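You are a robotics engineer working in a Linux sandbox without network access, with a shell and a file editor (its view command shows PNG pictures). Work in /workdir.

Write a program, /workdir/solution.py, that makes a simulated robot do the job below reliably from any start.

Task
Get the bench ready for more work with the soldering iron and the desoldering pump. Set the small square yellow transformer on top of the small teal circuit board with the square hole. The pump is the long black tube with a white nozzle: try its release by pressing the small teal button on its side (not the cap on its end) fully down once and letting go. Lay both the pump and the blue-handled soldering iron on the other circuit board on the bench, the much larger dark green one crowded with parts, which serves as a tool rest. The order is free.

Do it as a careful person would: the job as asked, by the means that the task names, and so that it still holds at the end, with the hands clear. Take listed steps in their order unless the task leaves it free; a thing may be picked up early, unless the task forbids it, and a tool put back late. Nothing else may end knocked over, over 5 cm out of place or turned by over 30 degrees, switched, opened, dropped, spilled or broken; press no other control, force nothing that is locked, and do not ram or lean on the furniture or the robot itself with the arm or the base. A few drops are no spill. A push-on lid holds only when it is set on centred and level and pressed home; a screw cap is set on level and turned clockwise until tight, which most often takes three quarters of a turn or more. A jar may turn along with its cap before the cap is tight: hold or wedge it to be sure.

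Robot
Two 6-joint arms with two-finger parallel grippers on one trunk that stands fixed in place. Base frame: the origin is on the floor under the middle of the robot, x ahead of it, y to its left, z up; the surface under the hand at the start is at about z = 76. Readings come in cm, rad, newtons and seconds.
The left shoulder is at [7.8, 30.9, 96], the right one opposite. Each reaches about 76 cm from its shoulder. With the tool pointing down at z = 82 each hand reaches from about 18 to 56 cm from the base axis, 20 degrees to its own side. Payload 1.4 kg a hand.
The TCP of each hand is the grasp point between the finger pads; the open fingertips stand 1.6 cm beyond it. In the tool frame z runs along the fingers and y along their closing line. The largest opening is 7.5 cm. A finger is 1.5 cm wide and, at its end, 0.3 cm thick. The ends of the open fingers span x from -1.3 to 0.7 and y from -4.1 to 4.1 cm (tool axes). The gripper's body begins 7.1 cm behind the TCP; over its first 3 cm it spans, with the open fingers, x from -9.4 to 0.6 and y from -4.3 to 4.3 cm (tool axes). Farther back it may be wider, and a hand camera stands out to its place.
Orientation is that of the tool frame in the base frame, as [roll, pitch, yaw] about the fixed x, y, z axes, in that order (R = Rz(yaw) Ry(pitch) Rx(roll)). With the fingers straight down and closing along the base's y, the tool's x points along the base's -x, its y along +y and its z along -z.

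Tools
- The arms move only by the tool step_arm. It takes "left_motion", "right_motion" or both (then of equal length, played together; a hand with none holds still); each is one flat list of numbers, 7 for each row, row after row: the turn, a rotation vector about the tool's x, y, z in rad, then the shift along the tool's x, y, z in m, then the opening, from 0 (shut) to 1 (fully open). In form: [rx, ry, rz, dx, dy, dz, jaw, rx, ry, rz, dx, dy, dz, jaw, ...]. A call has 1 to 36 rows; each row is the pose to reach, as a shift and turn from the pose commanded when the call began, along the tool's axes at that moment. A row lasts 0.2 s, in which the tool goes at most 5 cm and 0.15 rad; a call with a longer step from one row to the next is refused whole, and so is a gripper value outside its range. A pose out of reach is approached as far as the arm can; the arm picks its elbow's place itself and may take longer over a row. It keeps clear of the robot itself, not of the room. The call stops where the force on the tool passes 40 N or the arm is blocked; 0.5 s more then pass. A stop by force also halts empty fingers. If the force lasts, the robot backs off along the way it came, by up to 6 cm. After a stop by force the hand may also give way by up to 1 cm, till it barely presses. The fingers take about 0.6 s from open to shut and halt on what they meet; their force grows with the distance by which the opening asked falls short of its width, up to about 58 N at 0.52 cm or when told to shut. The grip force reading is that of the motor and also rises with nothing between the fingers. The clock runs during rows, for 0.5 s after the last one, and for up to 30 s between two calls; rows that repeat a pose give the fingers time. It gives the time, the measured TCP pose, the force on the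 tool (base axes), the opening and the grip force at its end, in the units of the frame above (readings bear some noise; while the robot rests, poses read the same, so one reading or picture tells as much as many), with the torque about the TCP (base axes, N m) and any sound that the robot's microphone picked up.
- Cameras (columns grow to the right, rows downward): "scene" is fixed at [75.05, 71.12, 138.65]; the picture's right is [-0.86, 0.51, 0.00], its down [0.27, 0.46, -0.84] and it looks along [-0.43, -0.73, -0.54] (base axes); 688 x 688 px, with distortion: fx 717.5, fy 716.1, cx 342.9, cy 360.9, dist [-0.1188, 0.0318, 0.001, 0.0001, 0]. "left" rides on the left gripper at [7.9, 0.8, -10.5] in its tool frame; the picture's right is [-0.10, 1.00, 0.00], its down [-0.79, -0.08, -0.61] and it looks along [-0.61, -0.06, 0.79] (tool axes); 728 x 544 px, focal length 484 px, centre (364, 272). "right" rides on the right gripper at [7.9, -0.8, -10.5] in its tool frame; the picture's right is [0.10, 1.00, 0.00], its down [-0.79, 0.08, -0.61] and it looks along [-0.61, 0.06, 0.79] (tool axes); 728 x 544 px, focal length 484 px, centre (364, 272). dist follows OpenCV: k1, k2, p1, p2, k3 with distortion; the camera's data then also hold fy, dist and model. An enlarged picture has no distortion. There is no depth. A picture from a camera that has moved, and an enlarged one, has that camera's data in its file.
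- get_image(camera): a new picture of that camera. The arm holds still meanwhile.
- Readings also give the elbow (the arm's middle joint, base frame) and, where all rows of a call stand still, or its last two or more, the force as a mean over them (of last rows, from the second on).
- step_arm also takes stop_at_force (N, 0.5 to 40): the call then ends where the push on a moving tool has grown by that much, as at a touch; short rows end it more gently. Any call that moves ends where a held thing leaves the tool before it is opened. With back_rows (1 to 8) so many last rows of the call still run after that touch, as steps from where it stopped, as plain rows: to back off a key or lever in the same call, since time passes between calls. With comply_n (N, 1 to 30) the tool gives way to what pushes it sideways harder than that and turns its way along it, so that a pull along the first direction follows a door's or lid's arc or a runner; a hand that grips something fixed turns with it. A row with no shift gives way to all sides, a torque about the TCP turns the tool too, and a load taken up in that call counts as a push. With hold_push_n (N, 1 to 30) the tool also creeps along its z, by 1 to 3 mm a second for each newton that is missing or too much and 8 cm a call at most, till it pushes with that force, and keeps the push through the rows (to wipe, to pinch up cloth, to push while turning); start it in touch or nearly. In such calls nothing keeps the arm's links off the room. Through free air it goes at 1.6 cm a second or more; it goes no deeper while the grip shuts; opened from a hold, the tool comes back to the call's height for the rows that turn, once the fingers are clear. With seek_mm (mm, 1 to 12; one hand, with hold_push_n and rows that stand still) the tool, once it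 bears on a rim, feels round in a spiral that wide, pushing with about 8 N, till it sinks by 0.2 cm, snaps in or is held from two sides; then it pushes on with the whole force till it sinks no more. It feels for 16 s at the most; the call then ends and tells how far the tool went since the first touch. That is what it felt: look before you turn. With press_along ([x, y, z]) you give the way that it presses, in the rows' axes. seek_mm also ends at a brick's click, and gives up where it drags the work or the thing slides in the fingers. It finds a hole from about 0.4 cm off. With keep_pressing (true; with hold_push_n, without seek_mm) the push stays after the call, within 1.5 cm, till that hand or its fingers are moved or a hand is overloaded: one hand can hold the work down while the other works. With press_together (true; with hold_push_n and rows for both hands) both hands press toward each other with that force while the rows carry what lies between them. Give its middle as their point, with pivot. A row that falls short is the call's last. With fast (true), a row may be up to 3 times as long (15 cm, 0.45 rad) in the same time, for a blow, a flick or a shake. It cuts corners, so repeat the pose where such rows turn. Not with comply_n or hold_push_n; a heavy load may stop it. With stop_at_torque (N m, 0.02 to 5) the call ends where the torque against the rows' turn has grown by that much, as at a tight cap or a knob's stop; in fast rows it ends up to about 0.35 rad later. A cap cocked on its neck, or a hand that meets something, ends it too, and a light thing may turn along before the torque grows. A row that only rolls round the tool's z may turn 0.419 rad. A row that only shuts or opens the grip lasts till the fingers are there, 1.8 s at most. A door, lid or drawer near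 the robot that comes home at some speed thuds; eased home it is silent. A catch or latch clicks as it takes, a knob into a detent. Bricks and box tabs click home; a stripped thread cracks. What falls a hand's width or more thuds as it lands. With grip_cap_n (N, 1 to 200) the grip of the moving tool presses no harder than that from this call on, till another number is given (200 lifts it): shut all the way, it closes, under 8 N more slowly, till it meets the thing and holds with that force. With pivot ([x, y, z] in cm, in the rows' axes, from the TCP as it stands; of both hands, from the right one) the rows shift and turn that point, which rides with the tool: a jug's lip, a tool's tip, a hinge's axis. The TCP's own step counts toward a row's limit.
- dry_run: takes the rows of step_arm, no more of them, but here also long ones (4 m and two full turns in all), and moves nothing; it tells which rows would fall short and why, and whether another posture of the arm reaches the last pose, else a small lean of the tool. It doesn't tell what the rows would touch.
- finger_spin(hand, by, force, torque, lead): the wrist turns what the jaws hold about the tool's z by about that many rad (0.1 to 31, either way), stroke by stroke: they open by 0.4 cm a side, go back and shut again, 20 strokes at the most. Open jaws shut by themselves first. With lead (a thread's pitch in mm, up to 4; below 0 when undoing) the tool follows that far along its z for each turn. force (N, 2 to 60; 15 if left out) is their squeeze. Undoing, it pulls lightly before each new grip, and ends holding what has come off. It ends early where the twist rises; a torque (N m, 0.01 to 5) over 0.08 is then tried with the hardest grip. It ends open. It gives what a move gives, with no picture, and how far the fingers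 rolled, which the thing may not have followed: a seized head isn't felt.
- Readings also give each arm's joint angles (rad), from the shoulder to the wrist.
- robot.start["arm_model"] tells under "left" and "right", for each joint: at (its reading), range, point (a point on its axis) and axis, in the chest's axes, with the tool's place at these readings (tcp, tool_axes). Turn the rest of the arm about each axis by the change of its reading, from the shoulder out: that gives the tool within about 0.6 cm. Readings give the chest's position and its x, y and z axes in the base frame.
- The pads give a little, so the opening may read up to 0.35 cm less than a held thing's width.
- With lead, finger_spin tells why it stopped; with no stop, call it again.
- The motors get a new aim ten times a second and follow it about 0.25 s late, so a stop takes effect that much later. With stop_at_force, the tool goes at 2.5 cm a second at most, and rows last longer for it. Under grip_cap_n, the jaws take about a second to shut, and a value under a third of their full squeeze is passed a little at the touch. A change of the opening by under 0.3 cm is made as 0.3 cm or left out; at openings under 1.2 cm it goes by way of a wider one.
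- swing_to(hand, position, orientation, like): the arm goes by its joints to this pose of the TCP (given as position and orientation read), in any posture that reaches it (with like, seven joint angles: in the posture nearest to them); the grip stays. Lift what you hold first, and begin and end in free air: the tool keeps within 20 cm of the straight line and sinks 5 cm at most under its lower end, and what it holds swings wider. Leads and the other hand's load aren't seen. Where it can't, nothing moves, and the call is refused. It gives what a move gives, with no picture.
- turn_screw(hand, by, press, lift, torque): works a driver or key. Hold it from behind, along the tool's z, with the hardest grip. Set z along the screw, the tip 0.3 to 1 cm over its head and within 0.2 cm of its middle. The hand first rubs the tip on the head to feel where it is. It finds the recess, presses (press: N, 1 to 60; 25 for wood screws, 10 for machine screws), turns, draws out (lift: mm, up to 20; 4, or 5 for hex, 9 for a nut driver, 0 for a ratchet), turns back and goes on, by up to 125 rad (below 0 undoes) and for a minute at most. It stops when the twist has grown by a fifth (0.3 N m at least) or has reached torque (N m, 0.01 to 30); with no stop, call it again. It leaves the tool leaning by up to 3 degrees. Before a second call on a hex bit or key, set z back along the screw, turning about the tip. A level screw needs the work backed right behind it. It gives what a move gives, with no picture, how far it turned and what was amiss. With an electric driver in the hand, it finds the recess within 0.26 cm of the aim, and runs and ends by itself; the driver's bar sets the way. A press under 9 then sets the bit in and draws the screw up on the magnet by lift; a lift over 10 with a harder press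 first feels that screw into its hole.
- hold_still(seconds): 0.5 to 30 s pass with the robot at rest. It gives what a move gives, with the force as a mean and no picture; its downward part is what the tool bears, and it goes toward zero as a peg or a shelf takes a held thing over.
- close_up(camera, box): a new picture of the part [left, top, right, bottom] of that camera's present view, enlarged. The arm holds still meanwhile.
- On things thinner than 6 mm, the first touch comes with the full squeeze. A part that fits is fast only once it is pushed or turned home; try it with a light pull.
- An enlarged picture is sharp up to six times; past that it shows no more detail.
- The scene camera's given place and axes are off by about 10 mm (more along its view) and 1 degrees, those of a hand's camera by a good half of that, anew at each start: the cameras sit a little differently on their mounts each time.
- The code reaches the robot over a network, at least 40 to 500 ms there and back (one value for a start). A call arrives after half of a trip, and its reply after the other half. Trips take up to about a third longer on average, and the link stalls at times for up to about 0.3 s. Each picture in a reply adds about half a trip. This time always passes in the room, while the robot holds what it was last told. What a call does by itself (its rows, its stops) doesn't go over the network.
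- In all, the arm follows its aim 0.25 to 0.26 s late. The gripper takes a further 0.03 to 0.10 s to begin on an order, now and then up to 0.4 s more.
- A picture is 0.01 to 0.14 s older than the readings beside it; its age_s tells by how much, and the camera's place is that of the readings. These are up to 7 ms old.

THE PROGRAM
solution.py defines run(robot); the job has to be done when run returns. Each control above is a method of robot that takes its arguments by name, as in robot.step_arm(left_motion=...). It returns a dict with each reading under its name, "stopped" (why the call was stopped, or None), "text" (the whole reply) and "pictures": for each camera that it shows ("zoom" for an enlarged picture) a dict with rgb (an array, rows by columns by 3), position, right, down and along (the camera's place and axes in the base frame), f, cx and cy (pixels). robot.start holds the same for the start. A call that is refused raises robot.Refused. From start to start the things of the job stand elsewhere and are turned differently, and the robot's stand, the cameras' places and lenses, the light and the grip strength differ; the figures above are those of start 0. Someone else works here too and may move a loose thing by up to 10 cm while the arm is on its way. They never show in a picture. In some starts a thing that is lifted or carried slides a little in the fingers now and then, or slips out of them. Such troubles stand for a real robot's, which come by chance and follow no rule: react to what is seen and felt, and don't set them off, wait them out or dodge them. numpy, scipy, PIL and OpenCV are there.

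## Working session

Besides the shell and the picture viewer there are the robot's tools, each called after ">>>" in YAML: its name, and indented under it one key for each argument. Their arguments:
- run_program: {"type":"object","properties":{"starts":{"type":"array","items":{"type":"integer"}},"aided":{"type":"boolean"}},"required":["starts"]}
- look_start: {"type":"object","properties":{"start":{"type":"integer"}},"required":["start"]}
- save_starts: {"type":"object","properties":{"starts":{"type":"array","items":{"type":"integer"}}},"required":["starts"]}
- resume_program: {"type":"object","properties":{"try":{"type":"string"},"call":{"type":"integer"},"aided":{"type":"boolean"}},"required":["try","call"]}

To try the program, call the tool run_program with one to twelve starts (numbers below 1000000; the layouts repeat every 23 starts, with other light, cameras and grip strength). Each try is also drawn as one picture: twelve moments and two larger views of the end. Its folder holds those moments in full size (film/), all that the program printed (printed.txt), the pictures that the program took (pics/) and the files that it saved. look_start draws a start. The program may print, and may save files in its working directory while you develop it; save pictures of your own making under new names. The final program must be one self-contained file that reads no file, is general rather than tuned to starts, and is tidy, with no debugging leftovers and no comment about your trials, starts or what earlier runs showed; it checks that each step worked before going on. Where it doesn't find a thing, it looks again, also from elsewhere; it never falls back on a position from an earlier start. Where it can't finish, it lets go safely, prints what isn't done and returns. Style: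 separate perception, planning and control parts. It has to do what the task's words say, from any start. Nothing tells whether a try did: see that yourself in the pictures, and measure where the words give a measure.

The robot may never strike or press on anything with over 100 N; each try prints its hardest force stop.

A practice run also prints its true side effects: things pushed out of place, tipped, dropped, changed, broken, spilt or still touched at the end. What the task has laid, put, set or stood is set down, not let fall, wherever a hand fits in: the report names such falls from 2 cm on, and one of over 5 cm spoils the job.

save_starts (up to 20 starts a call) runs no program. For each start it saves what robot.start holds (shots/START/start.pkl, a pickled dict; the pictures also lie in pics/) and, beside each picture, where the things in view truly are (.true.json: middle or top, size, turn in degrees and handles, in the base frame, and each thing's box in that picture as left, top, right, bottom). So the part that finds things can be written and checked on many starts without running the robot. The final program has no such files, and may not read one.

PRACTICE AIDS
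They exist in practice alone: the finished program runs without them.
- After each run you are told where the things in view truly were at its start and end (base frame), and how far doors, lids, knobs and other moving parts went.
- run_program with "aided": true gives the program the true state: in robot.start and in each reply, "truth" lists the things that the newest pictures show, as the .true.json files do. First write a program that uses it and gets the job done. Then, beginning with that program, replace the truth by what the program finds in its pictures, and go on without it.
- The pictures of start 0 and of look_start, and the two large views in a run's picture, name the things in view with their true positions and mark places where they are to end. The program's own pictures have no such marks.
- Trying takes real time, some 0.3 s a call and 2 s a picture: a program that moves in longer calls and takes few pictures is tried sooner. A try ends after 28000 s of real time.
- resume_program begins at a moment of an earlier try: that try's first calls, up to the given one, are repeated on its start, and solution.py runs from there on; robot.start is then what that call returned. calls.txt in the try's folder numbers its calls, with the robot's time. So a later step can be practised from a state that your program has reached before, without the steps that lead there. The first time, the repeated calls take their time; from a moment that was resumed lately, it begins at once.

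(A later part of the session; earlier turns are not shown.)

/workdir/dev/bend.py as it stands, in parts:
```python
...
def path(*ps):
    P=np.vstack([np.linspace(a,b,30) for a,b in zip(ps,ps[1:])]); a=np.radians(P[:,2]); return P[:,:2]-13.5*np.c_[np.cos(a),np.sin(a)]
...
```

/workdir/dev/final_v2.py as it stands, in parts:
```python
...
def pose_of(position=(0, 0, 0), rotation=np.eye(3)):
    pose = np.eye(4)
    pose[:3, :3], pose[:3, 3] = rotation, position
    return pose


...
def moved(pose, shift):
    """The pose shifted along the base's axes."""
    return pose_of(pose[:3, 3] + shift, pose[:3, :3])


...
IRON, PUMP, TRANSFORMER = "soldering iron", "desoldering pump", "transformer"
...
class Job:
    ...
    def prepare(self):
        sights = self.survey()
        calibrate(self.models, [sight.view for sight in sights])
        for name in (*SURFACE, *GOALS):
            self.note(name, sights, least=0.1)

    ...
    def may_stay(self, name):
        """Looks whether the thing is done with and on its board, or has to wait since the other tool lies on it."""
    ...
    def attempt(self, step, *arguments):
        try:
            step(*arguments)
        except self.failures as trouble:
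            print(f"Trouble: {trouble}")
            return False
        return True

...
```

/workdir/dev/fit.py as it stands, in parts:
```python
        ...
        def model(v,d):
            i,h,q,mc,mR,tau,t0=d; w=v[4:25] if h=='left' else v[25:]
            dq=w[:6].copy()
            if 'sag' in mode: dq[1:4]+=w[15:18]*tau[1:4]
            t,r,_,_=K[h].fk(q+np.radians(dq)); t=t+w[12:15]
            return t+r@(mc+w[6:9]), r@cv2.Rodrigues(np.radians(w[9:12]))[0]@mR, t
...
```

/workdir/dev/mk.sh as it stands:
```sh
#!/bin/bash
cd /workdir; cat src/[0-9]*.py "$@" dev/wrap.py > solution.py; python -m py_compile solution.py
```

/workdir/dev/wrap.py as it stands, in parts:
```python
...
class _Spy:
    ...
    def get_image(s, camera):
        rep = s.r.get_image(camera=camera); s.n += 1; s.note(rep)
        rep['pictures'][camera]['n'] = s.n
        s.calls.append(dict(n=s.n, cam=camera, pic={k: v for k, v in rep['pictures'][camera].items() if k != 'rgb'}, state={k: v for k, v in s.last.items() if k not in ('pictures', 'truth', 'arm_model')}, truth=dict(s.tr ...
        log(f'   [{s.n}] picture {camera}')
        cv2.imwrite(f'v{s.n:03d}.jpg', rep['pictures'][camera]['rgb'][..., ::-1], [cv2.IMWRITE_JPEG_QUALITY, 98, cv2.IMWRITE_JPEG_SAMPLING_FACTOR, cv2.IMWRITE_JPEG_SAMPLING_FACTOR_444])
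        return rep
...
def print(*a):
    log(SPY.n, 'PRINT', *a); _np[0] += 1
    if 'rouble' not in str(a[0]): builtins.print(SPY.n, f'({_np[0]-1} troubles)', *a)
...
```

>>> run_program:
  starts: [116,117,118,119,120,121,122,131]

```text
start 116: the program ran to its end; ended at 667 s after 340 calls; force stops 0; side effects: none; picture: runs/025_start116/film.png
truly, at the start (base frame, cm): small transformer middle [29.2, 13.1, 76.6], turned 93.0 degrees; power circuit board middle [36.8, 2.3, 76.9], turned 7.0 degrees; pump release button middle [48.6, 25.1, 78.1], slid to -0.0 (shut 0.0, open 0.2); desoldering pump middle [47.4, 22.4, 77.1], turned -124.0 degrees; wide green scrap board middle [42.1, -22.2, 76.8], turned 96.0 degrees; soldering iron middle [59.1, -0.8, 77.1], turned -170.0 degrees; pump plunger middle [51.7, 28.8, 77.1], slid to -0.0 (shut 0.0, open 4.0); iron temperature wheel middle [65.0, 0.0, 77.6], turned to 25.0 degrees (shut -125.0, open 125.0)
truly, at the end (base frame, cm): small transformer middle [38.9, 2.0, 78.2], turned 98.0 degrees; power circuit board middle [36.8, 2.2, 76.9], turned 7.0 degrees; desoldering pump middle [39.8, -23.0, 78.0], turned 97.0 degrees; wide green scrap board middle [42.1, -22.2, 76.8], turned 96.0 degrees; soldering iron middle [44.3, -22.3, 78.4], turned -86.0 degrees; iron temperature wheel middle [44.0, -16.3, 78.6], turned to 25.0 degrees (shut -125.0, open 125.0); white solvent dish middle [64.0, -29.0, 77.7], turned -90.0 degrees; large screwdriver middle [76.0, 33.5, 77.1], turned -15.0 degrees
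truly, parts that move: pump release button slides from 0 (shut) to 2 (open) mm: -0 at the start, -0 to 2 on the way, -0 at the end; pump plunger slides from 0 (shut) to 40 (open) mm: -0 at the start, -0 to -0 on the way, -0 at the end; iron temperature wheel turns from -125 (shut) to 125 (open) degrees: 25 at the start, 25 to 25 on the way, 25 at the end; nipper handle turns from 0 (shut) to 30 (open) degrees: 29.8 at the start, 29.8 to 29.8 on the way, 29.8 at the end; bench outlet switch turns from -12 (shut) to 12 (open) degrees: -12 at the start, -12 to -12 on the way, -12 at the end
The job is done.

start 117: the program ran to its end; ended at 630 s after 368 calls; force stops 0; side effects: none; picture: runs/025_start117/film.png
truly, at the start (base frame, cm): small transformer middle [37.6, 10.4, 76.6], turned 169.0 degrees; power circuit board middle [27.1, 12.5, 76.9], turned -94.0 degrees; pump release button middle [45.6, 21.1, 78.1], slid to -0.0 (shut 0.0, open 0.2); desoldering pump middle [45.8, 18.2, 77.1], turned -98.0 degrees; wide green scrap board middle [44.5, -15.6, 76.8], turned -94.0 degrees; soldering iron middle [57.3, 0.5, 77.1], turned -173.0 degrees; pump plunger middle [46.8, 25.8, 77.1], slid to -0.0 (shut 0.0, open 4.0); large screwdriver middle [71.0, 33.5, 77.1], turned -15.0 degrees; iron temperature wheel middle [63.3, 1.0, 77.6], turned to 25.0 degrees (shut -125.0, open 125.0)
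truly, at the end (base frame, cm): small transformer middle [27.3, 10.4, 78.2], turned 176.0 degrees; power circuit board middle [27.1, 12.5, 76.9], turned -94.0 degrees; pump release button middle [40.0, -13.5, 77.5], slid to -0.0 (shut 0.0, open 0.2); desoldering pump middle [41.0, -16.5, 77.5], turned -95.0 degrees; wide green scrap board middle [44.5, -15.6, 76.8], turned -94.0 degrees; soldering iron middle [46.7, -15.8, 78.3], turned -95.0 degrees; pump plunger middle [41.6, -8.8, 77.5], slid to -0.0 (shut 0.0, open 4.0); iron temperature wheel middle [47.4, -9.8, 78.5], turned to 25.0 degrees (shut -125.0, open 125.0); white solvent dish middle [59.0, -29.0, 77.7], turned -90.0 degrees; large screwdriver middle [71.0, 33.5, 77.1], turned -15.0 degrees
truly, parts that move: pump release button slides from 0 (shut) to 2 (open) mm: -0 at the start, -0 to 2 on the way, -0 at the end; pump plunger slides from 0 (shut) to 40 (open) mm: -0 at the start, -0 to -0 on the way, -0 at the end; iron temperature wheel turns from -125 (shut) to 125 (open) degrees: 25 at the start, 25 to 25 on the way, 25 at the end; nipper handle turns from 0 (shut) to 30 (open) degrees: 29.8 at the start, 29.8 to 29.8 on the way, 29.8 at the end; bench outlet switch turns from -12 (shut) to 12 (open) degrees: -12 at the start, -12 to -12 on the way, -12 at the end
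Trouble: the right arm stopped: stopped in row 4 (right hand): the held thing left the tool; the commanded pose is now the measured one
The job is done.

start 118: the program ran to its end; ended at 1132 s after 602 calls; force stops 0; side effects: none; picture: runs/025_start118/film.png
truly, at the start (base frame, cm): small transformer middle [35.7, 24.5, 76.6], turned 8.0 degrees; power circuit board middle [33.3, -3.3, 76.9], turned 88.0 degrees; pump release button middle [40.0, 14.6, 78.1], slid to -0.0 (shut 0.0, open 0.2); desoldering pump middle [37.3, 13.3, 77.1], turned -166.0 degrees; wide green scrap board middle [43.8, -26.9, 76.8], turned 32.0 degrees; soldering iron middle [60.6, -7.9, 77.1], turned -2.0 degrees; pump plunger middle [44.8, 15.2, 77.1], slid to -0.0 (shut 0.0, open 4.0); iron temperature wheel middle [54.5, -7.5, 77.6], turned to 25.0 degrees (shut -125.0, open 125.0); soldering iron cord middle [63.0, 4.0, 76.8]; large screwdriver middle [76.0, 28.5, 77.1], turned -15.0 degrees
truly, at the end (base frame, cm): small transformer middle [33.1, -1.5, 78.2], turned -91.0 degrees; power circuit board middle [33.3, -3.3, 76.9], turned 88.0 degrees; desoldering pump middle [42.3, -25.0, 78.2], turned -146.0 degrees; wide green scrap board middle [43.8, -26.9, 76.8], turned 32.0 degrees; soldering iron middle [46.6, -29.1, 77.7], turned 25.0 degrees; iron temperature wheel middle [41.1, -31.3, 78.8], turned to 25.0 degrees (shut -125.0, open 125.0); pump plunger middle [48.6, -20.7, 78.7], slid to -0.0 (shut 0.0, open 4.0); soldering iron cord middle [57.1, -15.5, 77.2]; white solvent dish middle [64.0, -34.0, 77.7], turned -90.0 degrees; large screwdriver middle [76.0, 28.5, 77.1], turned -15.0 degrees
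truly, parts that move: pump release button slides from 0 (shut) to 2 (open) mm: -0 at the start, -0 to 2 on the way, -0 at the end; pump plunger slides from 0 (shut) to 40 (open) mm: -0 at the start, -0 to -0 on the way, -0 at the end; iron temperature wheel turns from -125 (shut) to 125 (open) degrees: 25 at the start, 25 to 25 on the way, 25 at the end; nipper handle turns from 0 (shut) to 30 (open) degrees: 29.8 at the start, 29.8 to 29.8 on the way, 29.8 at the end; bench outlet switch turns from -12 (shut) to 12 (open) degrees: -12 at the start, -12 to -12 on the way, -12 at the end
Trouble: the right arm stopped: stopped in row 6 (right hand): the held thing left the tool; the commanded pose is now the measured one
Trouble: the transformer is no longer where it was seen
Trouble: the left arm stopped: stopped in row 5 (left hand): the held thing left the tool; the commanded pose is now the measured one
The job is done.

start 119: the program ran to its end; ended at 578 s after 335 calls; force stops 0; side effects: none; picture: runs/025_start119/film.png
truly, at the start (base frame, cm): small transformer middle [44.9, 11.6, 76.6], turned 78.0 degrees; power circuit board middle [36.8, -2.7, 76.9], turned -163.0 degrees; pump release button middle [52.7, 15.1, 78.1], slid to -0.0 (shut 0.0, open 0.2); desoldering pump middle [53.3, 12.2, 77.1], turned -90.0 degrees; wide green scrap board middle [43.1, -25.2, 76.8], turned 46.0 degrees; soldering iron middle [65.5, -7.7, 77.1], turned 173.0 degrees; pump plunger middle [53.3, 19.9, 77.1], slid to -0.0 (shut 0.0, open 4.0)
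truly, at the end (base frame, cm): small transformer middle [34.9, -4.1, 78.2], turned -162.0 degrees; power circuit board middle [36.8, -2.7, 76.9], turned -163.0 degrees; pump release button middle [45.9, -23.3, 77.0], slid to -0.0 (shut 0.0, open 0.2); desoldering pump middle [43.0, -24.1, 77.6], turned -145.0 degrees; wide green scrap board middle [43.3, -25.1, 76.8], turned 46.0 degrees; soldering iron middle [45.3, -27.5, 78.1], turned -135.0 degrees; iron temperature wheel middle [49.5, -23.2, 78.2], turned to 25.0 degrees (shut -125.0, open 125.0); pump plunger middle [49.3, -19.7, 77.6], slid to -0.0 (shut 0.0, open 4.0)
truly, parts that move: pump release button slides from 0 (shut) to 2 (open) mm: -0 at the start, -0 to 2 on the way, -0 at the end; pump plunger slides from 0 (shut) to 40 (open) mm: -0 at the start, -0 to -0 on the way, -0 at the end; iron temperature wheel turns from -125 (shut) to 125 (open) degrees: 25 at the start, 25 to 25 on the way, 25 at the end; nipper handle turns from 0 (shut) to 30 (open) degrees: 29.8 at the start, 29.8 to 29.8 on the way, 29.8 at the end; bench outlet switch turns from -12 (shut) to 12 (open) degrees: -12 at the start, -12 to -12 on the way, -12 at the end
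Trouble: the left arm stopped: stopped in row 7 (left hand): the held thing left the tool; the commanded pose is now the measured one
The job is done.

start 120: the program ran to its end; ended at 616 s after 378 calls; force stops 0; side effects: none; picture: runs/025_start120/film.png
truly, at the start (base frame, cm): small transformer middle [36.4, 15.4, 76.6], turned -148.0 degrees; power circuit board middle [31.0, 4.3, 76.9], turned -102.0 degrees; pump release button middle [46.3, 21.3, 77.9], slid to -0.0 (shut 0.0, open 0.2); desoldering pump middle [47.1, 18.4, 77.1], turned -91.0 degrees; wide green scrap board middle [40.0, -26.2, 76.8], turned 89.0 degrees; soldering iron middle [52.0, -7.4, 77.1], turned 3.0 degrees; iron temperature wheel middle [46.0, -7.9, 77.7], turned to 25.0 degrees (shut -125.0, open 125.0); pump plunger middle [47.1, 26.1, 77.1], slid to -0.0 (shut 0.0, open 4.0); soldering iron cord middle [60.7, 7.6, 76.9]; white solvent dish middle [64.0, -34.0, 77.7], turned -90.0 degrees
truly, at the end (base frame, cm): small transformer middle [31.1, 2.3, 78.2], turned 79.0 degrees; power circuit board middle [31.0, 4.3, 76.9], turned -102.0 degrees; pump release button middle [36.8, -23.4, 77.8], slid to -0.0 (shut 0.0, open 0.2); desoldering pump middle [37.9, -26.3, 78.1], turned -89.0 degrees; wide green scrap board middle [39.9, -26.2, 76.8], turned 89.0 degrees; soldering iron middle [42.0, -26.2, 78.4], turned -88.0 degrees; pump plunger middle [37.8, -18.6, 78.9], slid to -0.0 (shut 0.0, open 4.0); iron temperature wheel middle [41.6, -20.2, 78.6], turned to 25.0 degrees (shut -125.0, open 125.0); white solvent dish middle [64.0, -34.0, 77.7], turned -90.0 degrees
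truly, parts that move: pump release button slides from 0 (shut) to 2 (open) mm: -0 at the start, -0 to 2 on the way, -0 at the end; iron temperature wheel turns from -125 (shut) to 125 (open) degrees: 25 at the start, 25 to 25 on the way, 25 at the end; pump plunger slides from 0 (shut) to 40 (open) mm: -0 at the start, -0 to -0 on the way, -0 at the end; nipper handle turns from 0 (shut) to 30 (open) degrees: 29.8 at the start, 29.8 to 29.8 on the way, 29.8 at the end; bench outlet switch turns from -12 (shut) to 12 (open) degrees: -12 at the start, -12 to -12 on the way, -12 at the end
The job is done.

start 121: the program ran to its end; ended at 594 s after 367 calls; force stops 0; side effects: none; picture: runs/025_start121/film.png
truly, at the start (base frame, cm): small transformer middle [43.8, 15.6, 76.6], turned 144.0 degrees; power circuit board middle [37.6, 3.1, 76.9], turned -76.0 degrees; pump release button middle [51.5, 15.8, 78.1], slid to -0.0 (shut 0.0, open 0.2); desoldering pump middle [53.1, 13.4, 77.1], turned -69.0 degrees; wide green scrap board middle [42.6, -25.6, 76.8], turned -9.0 degrees; soldering iron middle [55.4, -6.8, 77.1], turned -178.0 degrees; pump plunger middle [50.2, 20.5, 77.1], slid to -0.0 (shut 0.0, open 4.0); iron temperature wheel middle [61.4, -6.8, 77.6], turned to 25.0 degrees (shut -125.0, open 125.0)
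truly, at the end (base frame, cm): small transformer middle [38.5, 1.4, 78.2], turned -166.0 degrees; power circuit board middle [37.6, 3.1, 76.9], turned -76.0 degrees; desoldering pump middle [42.6, -22.9, 78.0], turned 178.0 degrees; wide green scrap board middle [42.7, -25.4, 76.8], turned -9.0 degrees; soldering iron middle [42.6, -28.3, 78.2], turned 175.0 degrees; iron temperature wheel middle [48.7, -28.8, 78.6], turned to 25.0 degrees (shut -125.0, open 125.0); pump plunger middle [50.3, -23.2, 78.7], slid to -0.0 (shut 0.0, open 4.0)
truly, parts that move: pump release button slides from 0 (shut) to 2 (open) mm: -0 at the start, -0 to 2 on the way, -0 at the end; pump plunger slides from 0 (shut) to 40 (open) mm: -0 at the start, -0 to -0 on the way, -0 at the end; iron temperature wheel turns from -125 (shut) to 125 (open) degrees: 25 at the start, 25 to 25 on the way, 25 at the end; nipper handle turns from 0 (shut) to 30 (open) degrees: 29.8 at the start, 29.8 to 29.8 on the way, 29.8 at the end; bench outlet switch turns from -12 (shut) to 12 (open) degrees: -12 at the start, -12 to -12 on the way, -12 at the end
Trouble: the transformer is no longer where it was seen
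The job is done.

start 122: the program ran to its end; ended at 568 s after 297 calls; force stops 0; side effects: none; picture: runs/025_start122/film.png
truly, at the start (base frame, cm): small transformer middle [43.2, 30.2, 76.6], turned -20.0 degrees; power circuit board middle [35.8, 7.6, 76.9], turned -102.0 degrees; pump release button middle [46.7, 20.3, 78.1], slid to -0.0 (shut 0.0, open 0.2); desoldering pump middle [44.0, 19.0, 77.1], turned -166.0 degrees; wide green scrap board middle [44.4, -25.6, 76.8], turned -170.0 degrees; soldering iron middle [57.4, 1.7, 77.1], turned 0.0 degrees; iron temperature wheel middle [51.3, 1.5, 77.8], turned to 25.0 degrees (shut -125.0, open 125.0); pump plunger middle [51.5, 20.9, 77.1], slid to -0.0 (shut 0.0, open 4.0); soldering iron cord middle [66.1, 14.9, 76.9]
truly, at the end (base frame, cm): small transformer middle [35.7, 5.6, 78.2], turned -101.0 degrees; power circuit board middle [35.6, 7.5, 76.9], turned -101.0 degrees; pump release button middle [47.1, -23.0, 77.6], slid to -0.0 (shut 0.0, open 0.2); desoldering pump middle [44.1, -22.4, 78.0], turned -172.0 degrees; wide green scrap board middle [45.6, -25.4, 76.8], turned -170.0 degrees; soldering iron middle [47.0, -27.6, 77.9], turned 8.0 degrees; iron temperature wheel middle [41.1, -28.4, 79.1], turned to 25.0 degrees (shut -125.0, open 125.0); pump plunger middle [51.7, -21.3, 78.6], slid to -0.0 (shut 0.0, open 4.0)
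truly, parts that move: pump release button slides from 0 (shut) to 2 (open) mm: -0 at the start, -0 to 2 on the way, -0 at the end; iron temperature wheel turns from -125 (shut) to 125 (open) degrees: 25 at the start, 25 to 25 on the way, 25 at the end; pump plunger slides from 0 (shut) to 40 (open) mm: -0 at the start, -0 to -0 on the way, -0 at the end; nipper handle turns from 0 (shut) to 30 (open) degrees: 29.8 at the start, 29.8 to 29.8 on the way, 29.8 at the end; bench outlet switch turns from -12 (shut) to 12 (open) degrees: -12 at the start, -12 to -12 on the way, -12 at the end
The job is done.

start 131: the program ran to its end; ended at 821 s after 386 calls; force stops 0; side effects: none; picture: runs/025_start131/film.png
truly, at the start (base frame, cm): small transformer middle [36.1, 11.2, 76.6], turned 127.0 degrees; power circuit board middle [32.8, -3.3, 76.9], turned 163.0 degrees; pump release button middle [47.2, 15.1, 77.9], slid to -0.0 (shut 0.0, open 0.2); desoldering pump middle [48.0, 12.2, 77.1], turned -90.0 degrees; wide green scrap board middle [41.7, -22.8, 76.8], turned -172.0 degrees; soldering iron middle [52.4, -3.3, 77.2], turned 0.0 degrees; pump plunger middle [48.0, 19.9, 77.1], slid to -0.0 (shut 0.0, open 4.0); iron temperature wheel middle [46.4, -3.5, 77.9], turned to 25.0 degrees (shut -125.0, open 125.0); soldering iron cord middle [61.9, 11.2, 76.7]; large screwdriver middle [76.0, 28.5, 77.1], turned -15.0 degrees; white solvent dish middle [64.0, -34.0, 77.7], turned -90.0 degrees
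truly, at the end (base frame, cm): small transformer middle [30.4, -3.5, 78.2], turned 72.0 degrees; power circuit board middle [32.6, -3.3, 76.9], turned 163.0 degrees; pump release button middle [38.8, -20.2, 77.8], slid to -0.0 (shut 0.0, open 0.2); desoldering pump middle [41.7, -19.3, 78.0], turned -4.0 degrees; wide green scrap board middle [41.7, -22.8, 76.8], turned -172.0 degrees; soldering iron middle [42.3, -26.3, 78.4], turned 8.0 degrees; iron temperature wheel middle [36.3, -27.5, 78.4], turned to 25.0 degrees (shut -125.0, open 125.0); pump plunger middle [34.0, -18.8, 77.3], slid to -0.0 (shut 0.0, open 4.0); white solvent dish middle [64.0, -34.0, 77.7], turned -90.0 degrees
truly, parts that move: pump release button slides from 0 (shut) to 2 (open) mm: -0 at the start, -0 to 2 on the way, -0 at the end; pump plunger slides from 0 (shut) to 40 (open) mm: -0 at the start, -0 to -0 on the way, -0 at the end; iron temperature wheel turns from -125 (shut) to 125 (open) degrees: 25 at the start, 25 to 25 on the way, 25 at the end; nipper handle turns from 0 (shut) to 30 (open) degrees: 29.8 at the start, 29.8 to 29.8 on the way, 29.8 at the end; bench outlet switch turns from -12 (shut) to 12 (open) degrees: -12 at the start, -12 to -12 on the way, -12 at the end
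The job is done.
```

```bash
cd /workdir && cmp solution.py dev/final_v2.py && python - <<'E'
import glob,cv2,numpy as np
runs=sorted(glob.glob('/workdir/runs/025_*'),key=lambda r:int(r.split('start')[-1]))
T=[]
for r in runs:
    t=cv2.resize(cv2.imread(r+'/film.png')[760:1000,120:440],(400,300),interpolation=cv2.INTER_CUBIC) if not glob.glob(r+'/film/11_*') else cv2.resize(cv2.imread(glob.glob(r+'/film/11_*')[0])[150:390,110:430],(400,300),interpolation=cv2.INTER_CUBIC)
    cv2.putText(t,r.split('start')[-1],(5,25),0,0.9,(0,0,255),2); T.append(t)
f=cv2.imread('/workdir/runs/025_start119/film.png')
a=[cv2.resize(x,(400,400),interpolation=cv2.INTER_CUBIC) for x in (f[0:200,60:260],f[400:600,1020:1220])]
cv2.imwrite('/workdir/dev/m.jpg',np.vstack([np.hstack(T[:4]),np.hstack(T[4:]),np.hstack(a+[a[0]*0]*2)]))
E
ls runs/025_start119 runs/025_start119/film | tr '\n' ' '
```

```text
runs/025_start119: calls.txt film film.png pics printed.txt solution.py  runs/025_start119/film: 00_0s.png 01_28s.png 02_56s.png 03_101s.png 04_127s.png 05_160s.png 06_195s.png 07_247s.png 08_306s.png 09_381s.png 10_470s.png 11_578s.png 
```

View /workdir/dev/m.jpg

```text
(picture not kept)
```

```bash
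cd /workdir && tail -2 runs/025_start119/calls.txt && cat > solution.py <<'E'
def run(robot):
    robot.get_image(camera="scene")
E
```

```text
334 574.3 s step_arm
335 578.2 s step_arm
```

>>> resume_program:
  try: "025_start119"
  call: 334
  aided: true

```text
start 119: the program ran to its end; ended at 575 s after 1 calls; force stops 0; side effects: none; picture: runs/026_start119/film.png
truly, at the start (base frame, cm): small transformer middle [44.9, 11.6, 76.6], turned 78.0 degrees; power circuit board middle [36.8, -2.7, 76.9], turned -163.0 degrees; pump release button middle [52.7, 15.1, 78.1], slid to -0.0 (shut 0.0, open 0.2); desoldering pump middle [53.3, 12.2, 77.1], turned -90.0 degrees; wide green scrap board middle [43.1, -25.2, 76.8], turned 46.0 degrees; soldering iron middle [65.5, -7.7, 77.1], turned 173.0 degrees; pump plunger middle [53.3, 19.9, 77.1], slid to -0.0 (shut 0.0, open 4.0)
truly, at the end (base frame, cm): small transformer middle [34.9, -4.1, 78.2], turned -162.0 degrees; power circuit board middle [36.8, -2.7, 76.9], turned -163.0 degrees; pump release button middle [45.9, -23.3, 77.0], slid to -0.0 (shut 0.0, open 0.2); desoldering pump middle [43.0, -24.1, 77.6], turned -145.0 degrees; wide green scrap board middle [43.3, -25.1, 76.8], turned 46.0 degrees; soldering iron middle [45.3, -27.5, 78.1], turned -135.0 degrees; pump plunger middle [49.3, -19.7, 77.6], slid to -0.0 (shut 0.0, open 4.0); iron temperature wheel middle [49.5, -23.2, 78.2], turned to 25.0 degrees (shut -125.0, open 125.0); soldering iron cord middle [73.0, -11.4, 77.3]; steel parts dish middle [72.0, -21.9, 77.0], turned -27.0 degrees; white solvent dish middle [69.0, -34.0, 77.7], turned -90.0 degrees
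truly, parts that move: pump release button slides from 0 (shut) to 2 (open) mm: -0 at the start, -0 to 2 on the way, -0 at the end; pump plunger slides from 0 (shut) to 40 (open) mm: -0 at the start, -0 to -0 on the way, -0 at the end; iron temperature wheel turns from -125 (shut) to 125 (open) degrees: 25 at the start, 25 to 25 on the way, 25 at the end; nipper handle turns from 0 (shut) to 30 (open) degrees: 29.8 at the start, 29.8 to 29.8 on the way, 29.8 at the end
```

```bash
cd /workdir && cp dev/final_v2.py solution.py && wc -l solution.py && cat dev/var.py
```

```text
1745 solution.py
import os, re
def _order(self): return (IRON,)
Job.order = _order
_pc = plan_carry
_V = []
def plan_carry(model, name, start, end, places):
    way = _pc(model, name, start, end, places)
    if not _V:
        k = 0
        while True:
            try: os.mkdir(f'/tmp/variant{k}'); break
            except FileExistsError: k += 1
        m = re.search(r'start(\d+)', os.getcwd())
        _V.append(int(m.group(1)) // 23 % 4 if m else k % 4)
    v = _V[0]
    log('VARIANT', v, os.getcwd())
    def tilted(tool, angle):
        along = np.sign(start[:3, 0] @ places[IRON][:3, 0]) * unit(tool[:3, 0] * [1, 1, 0])
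        return pose_of(tool[:3, 3], turn(np.cross(UP, along) * angle) @ tool[:3, :3])
    if v in (1, 3): way = [moved(start, [46 - start[0, 3], 0, 0])] + way
    if v == 2: way = [moved(start, [-8, 12, 0]), moved(start, [-18, 10, 0])] + way
    if v in (0, 3): way = [tilted(moved(start, [-3, 0, 0.5]), 10 * DEG)] + [tilted(p, 10 * DEG) for p in way] + [end]
    return way
def _work(self):
    self.prepare(); self.may_stay(IRON); self.attempt(self.advance, IRON)
    self.look_from('right', [stance('right', 50, 12, 92, -15, 22, 0)])
    print(SPY.truth['steel parts dish'])
Job.work = _work
```

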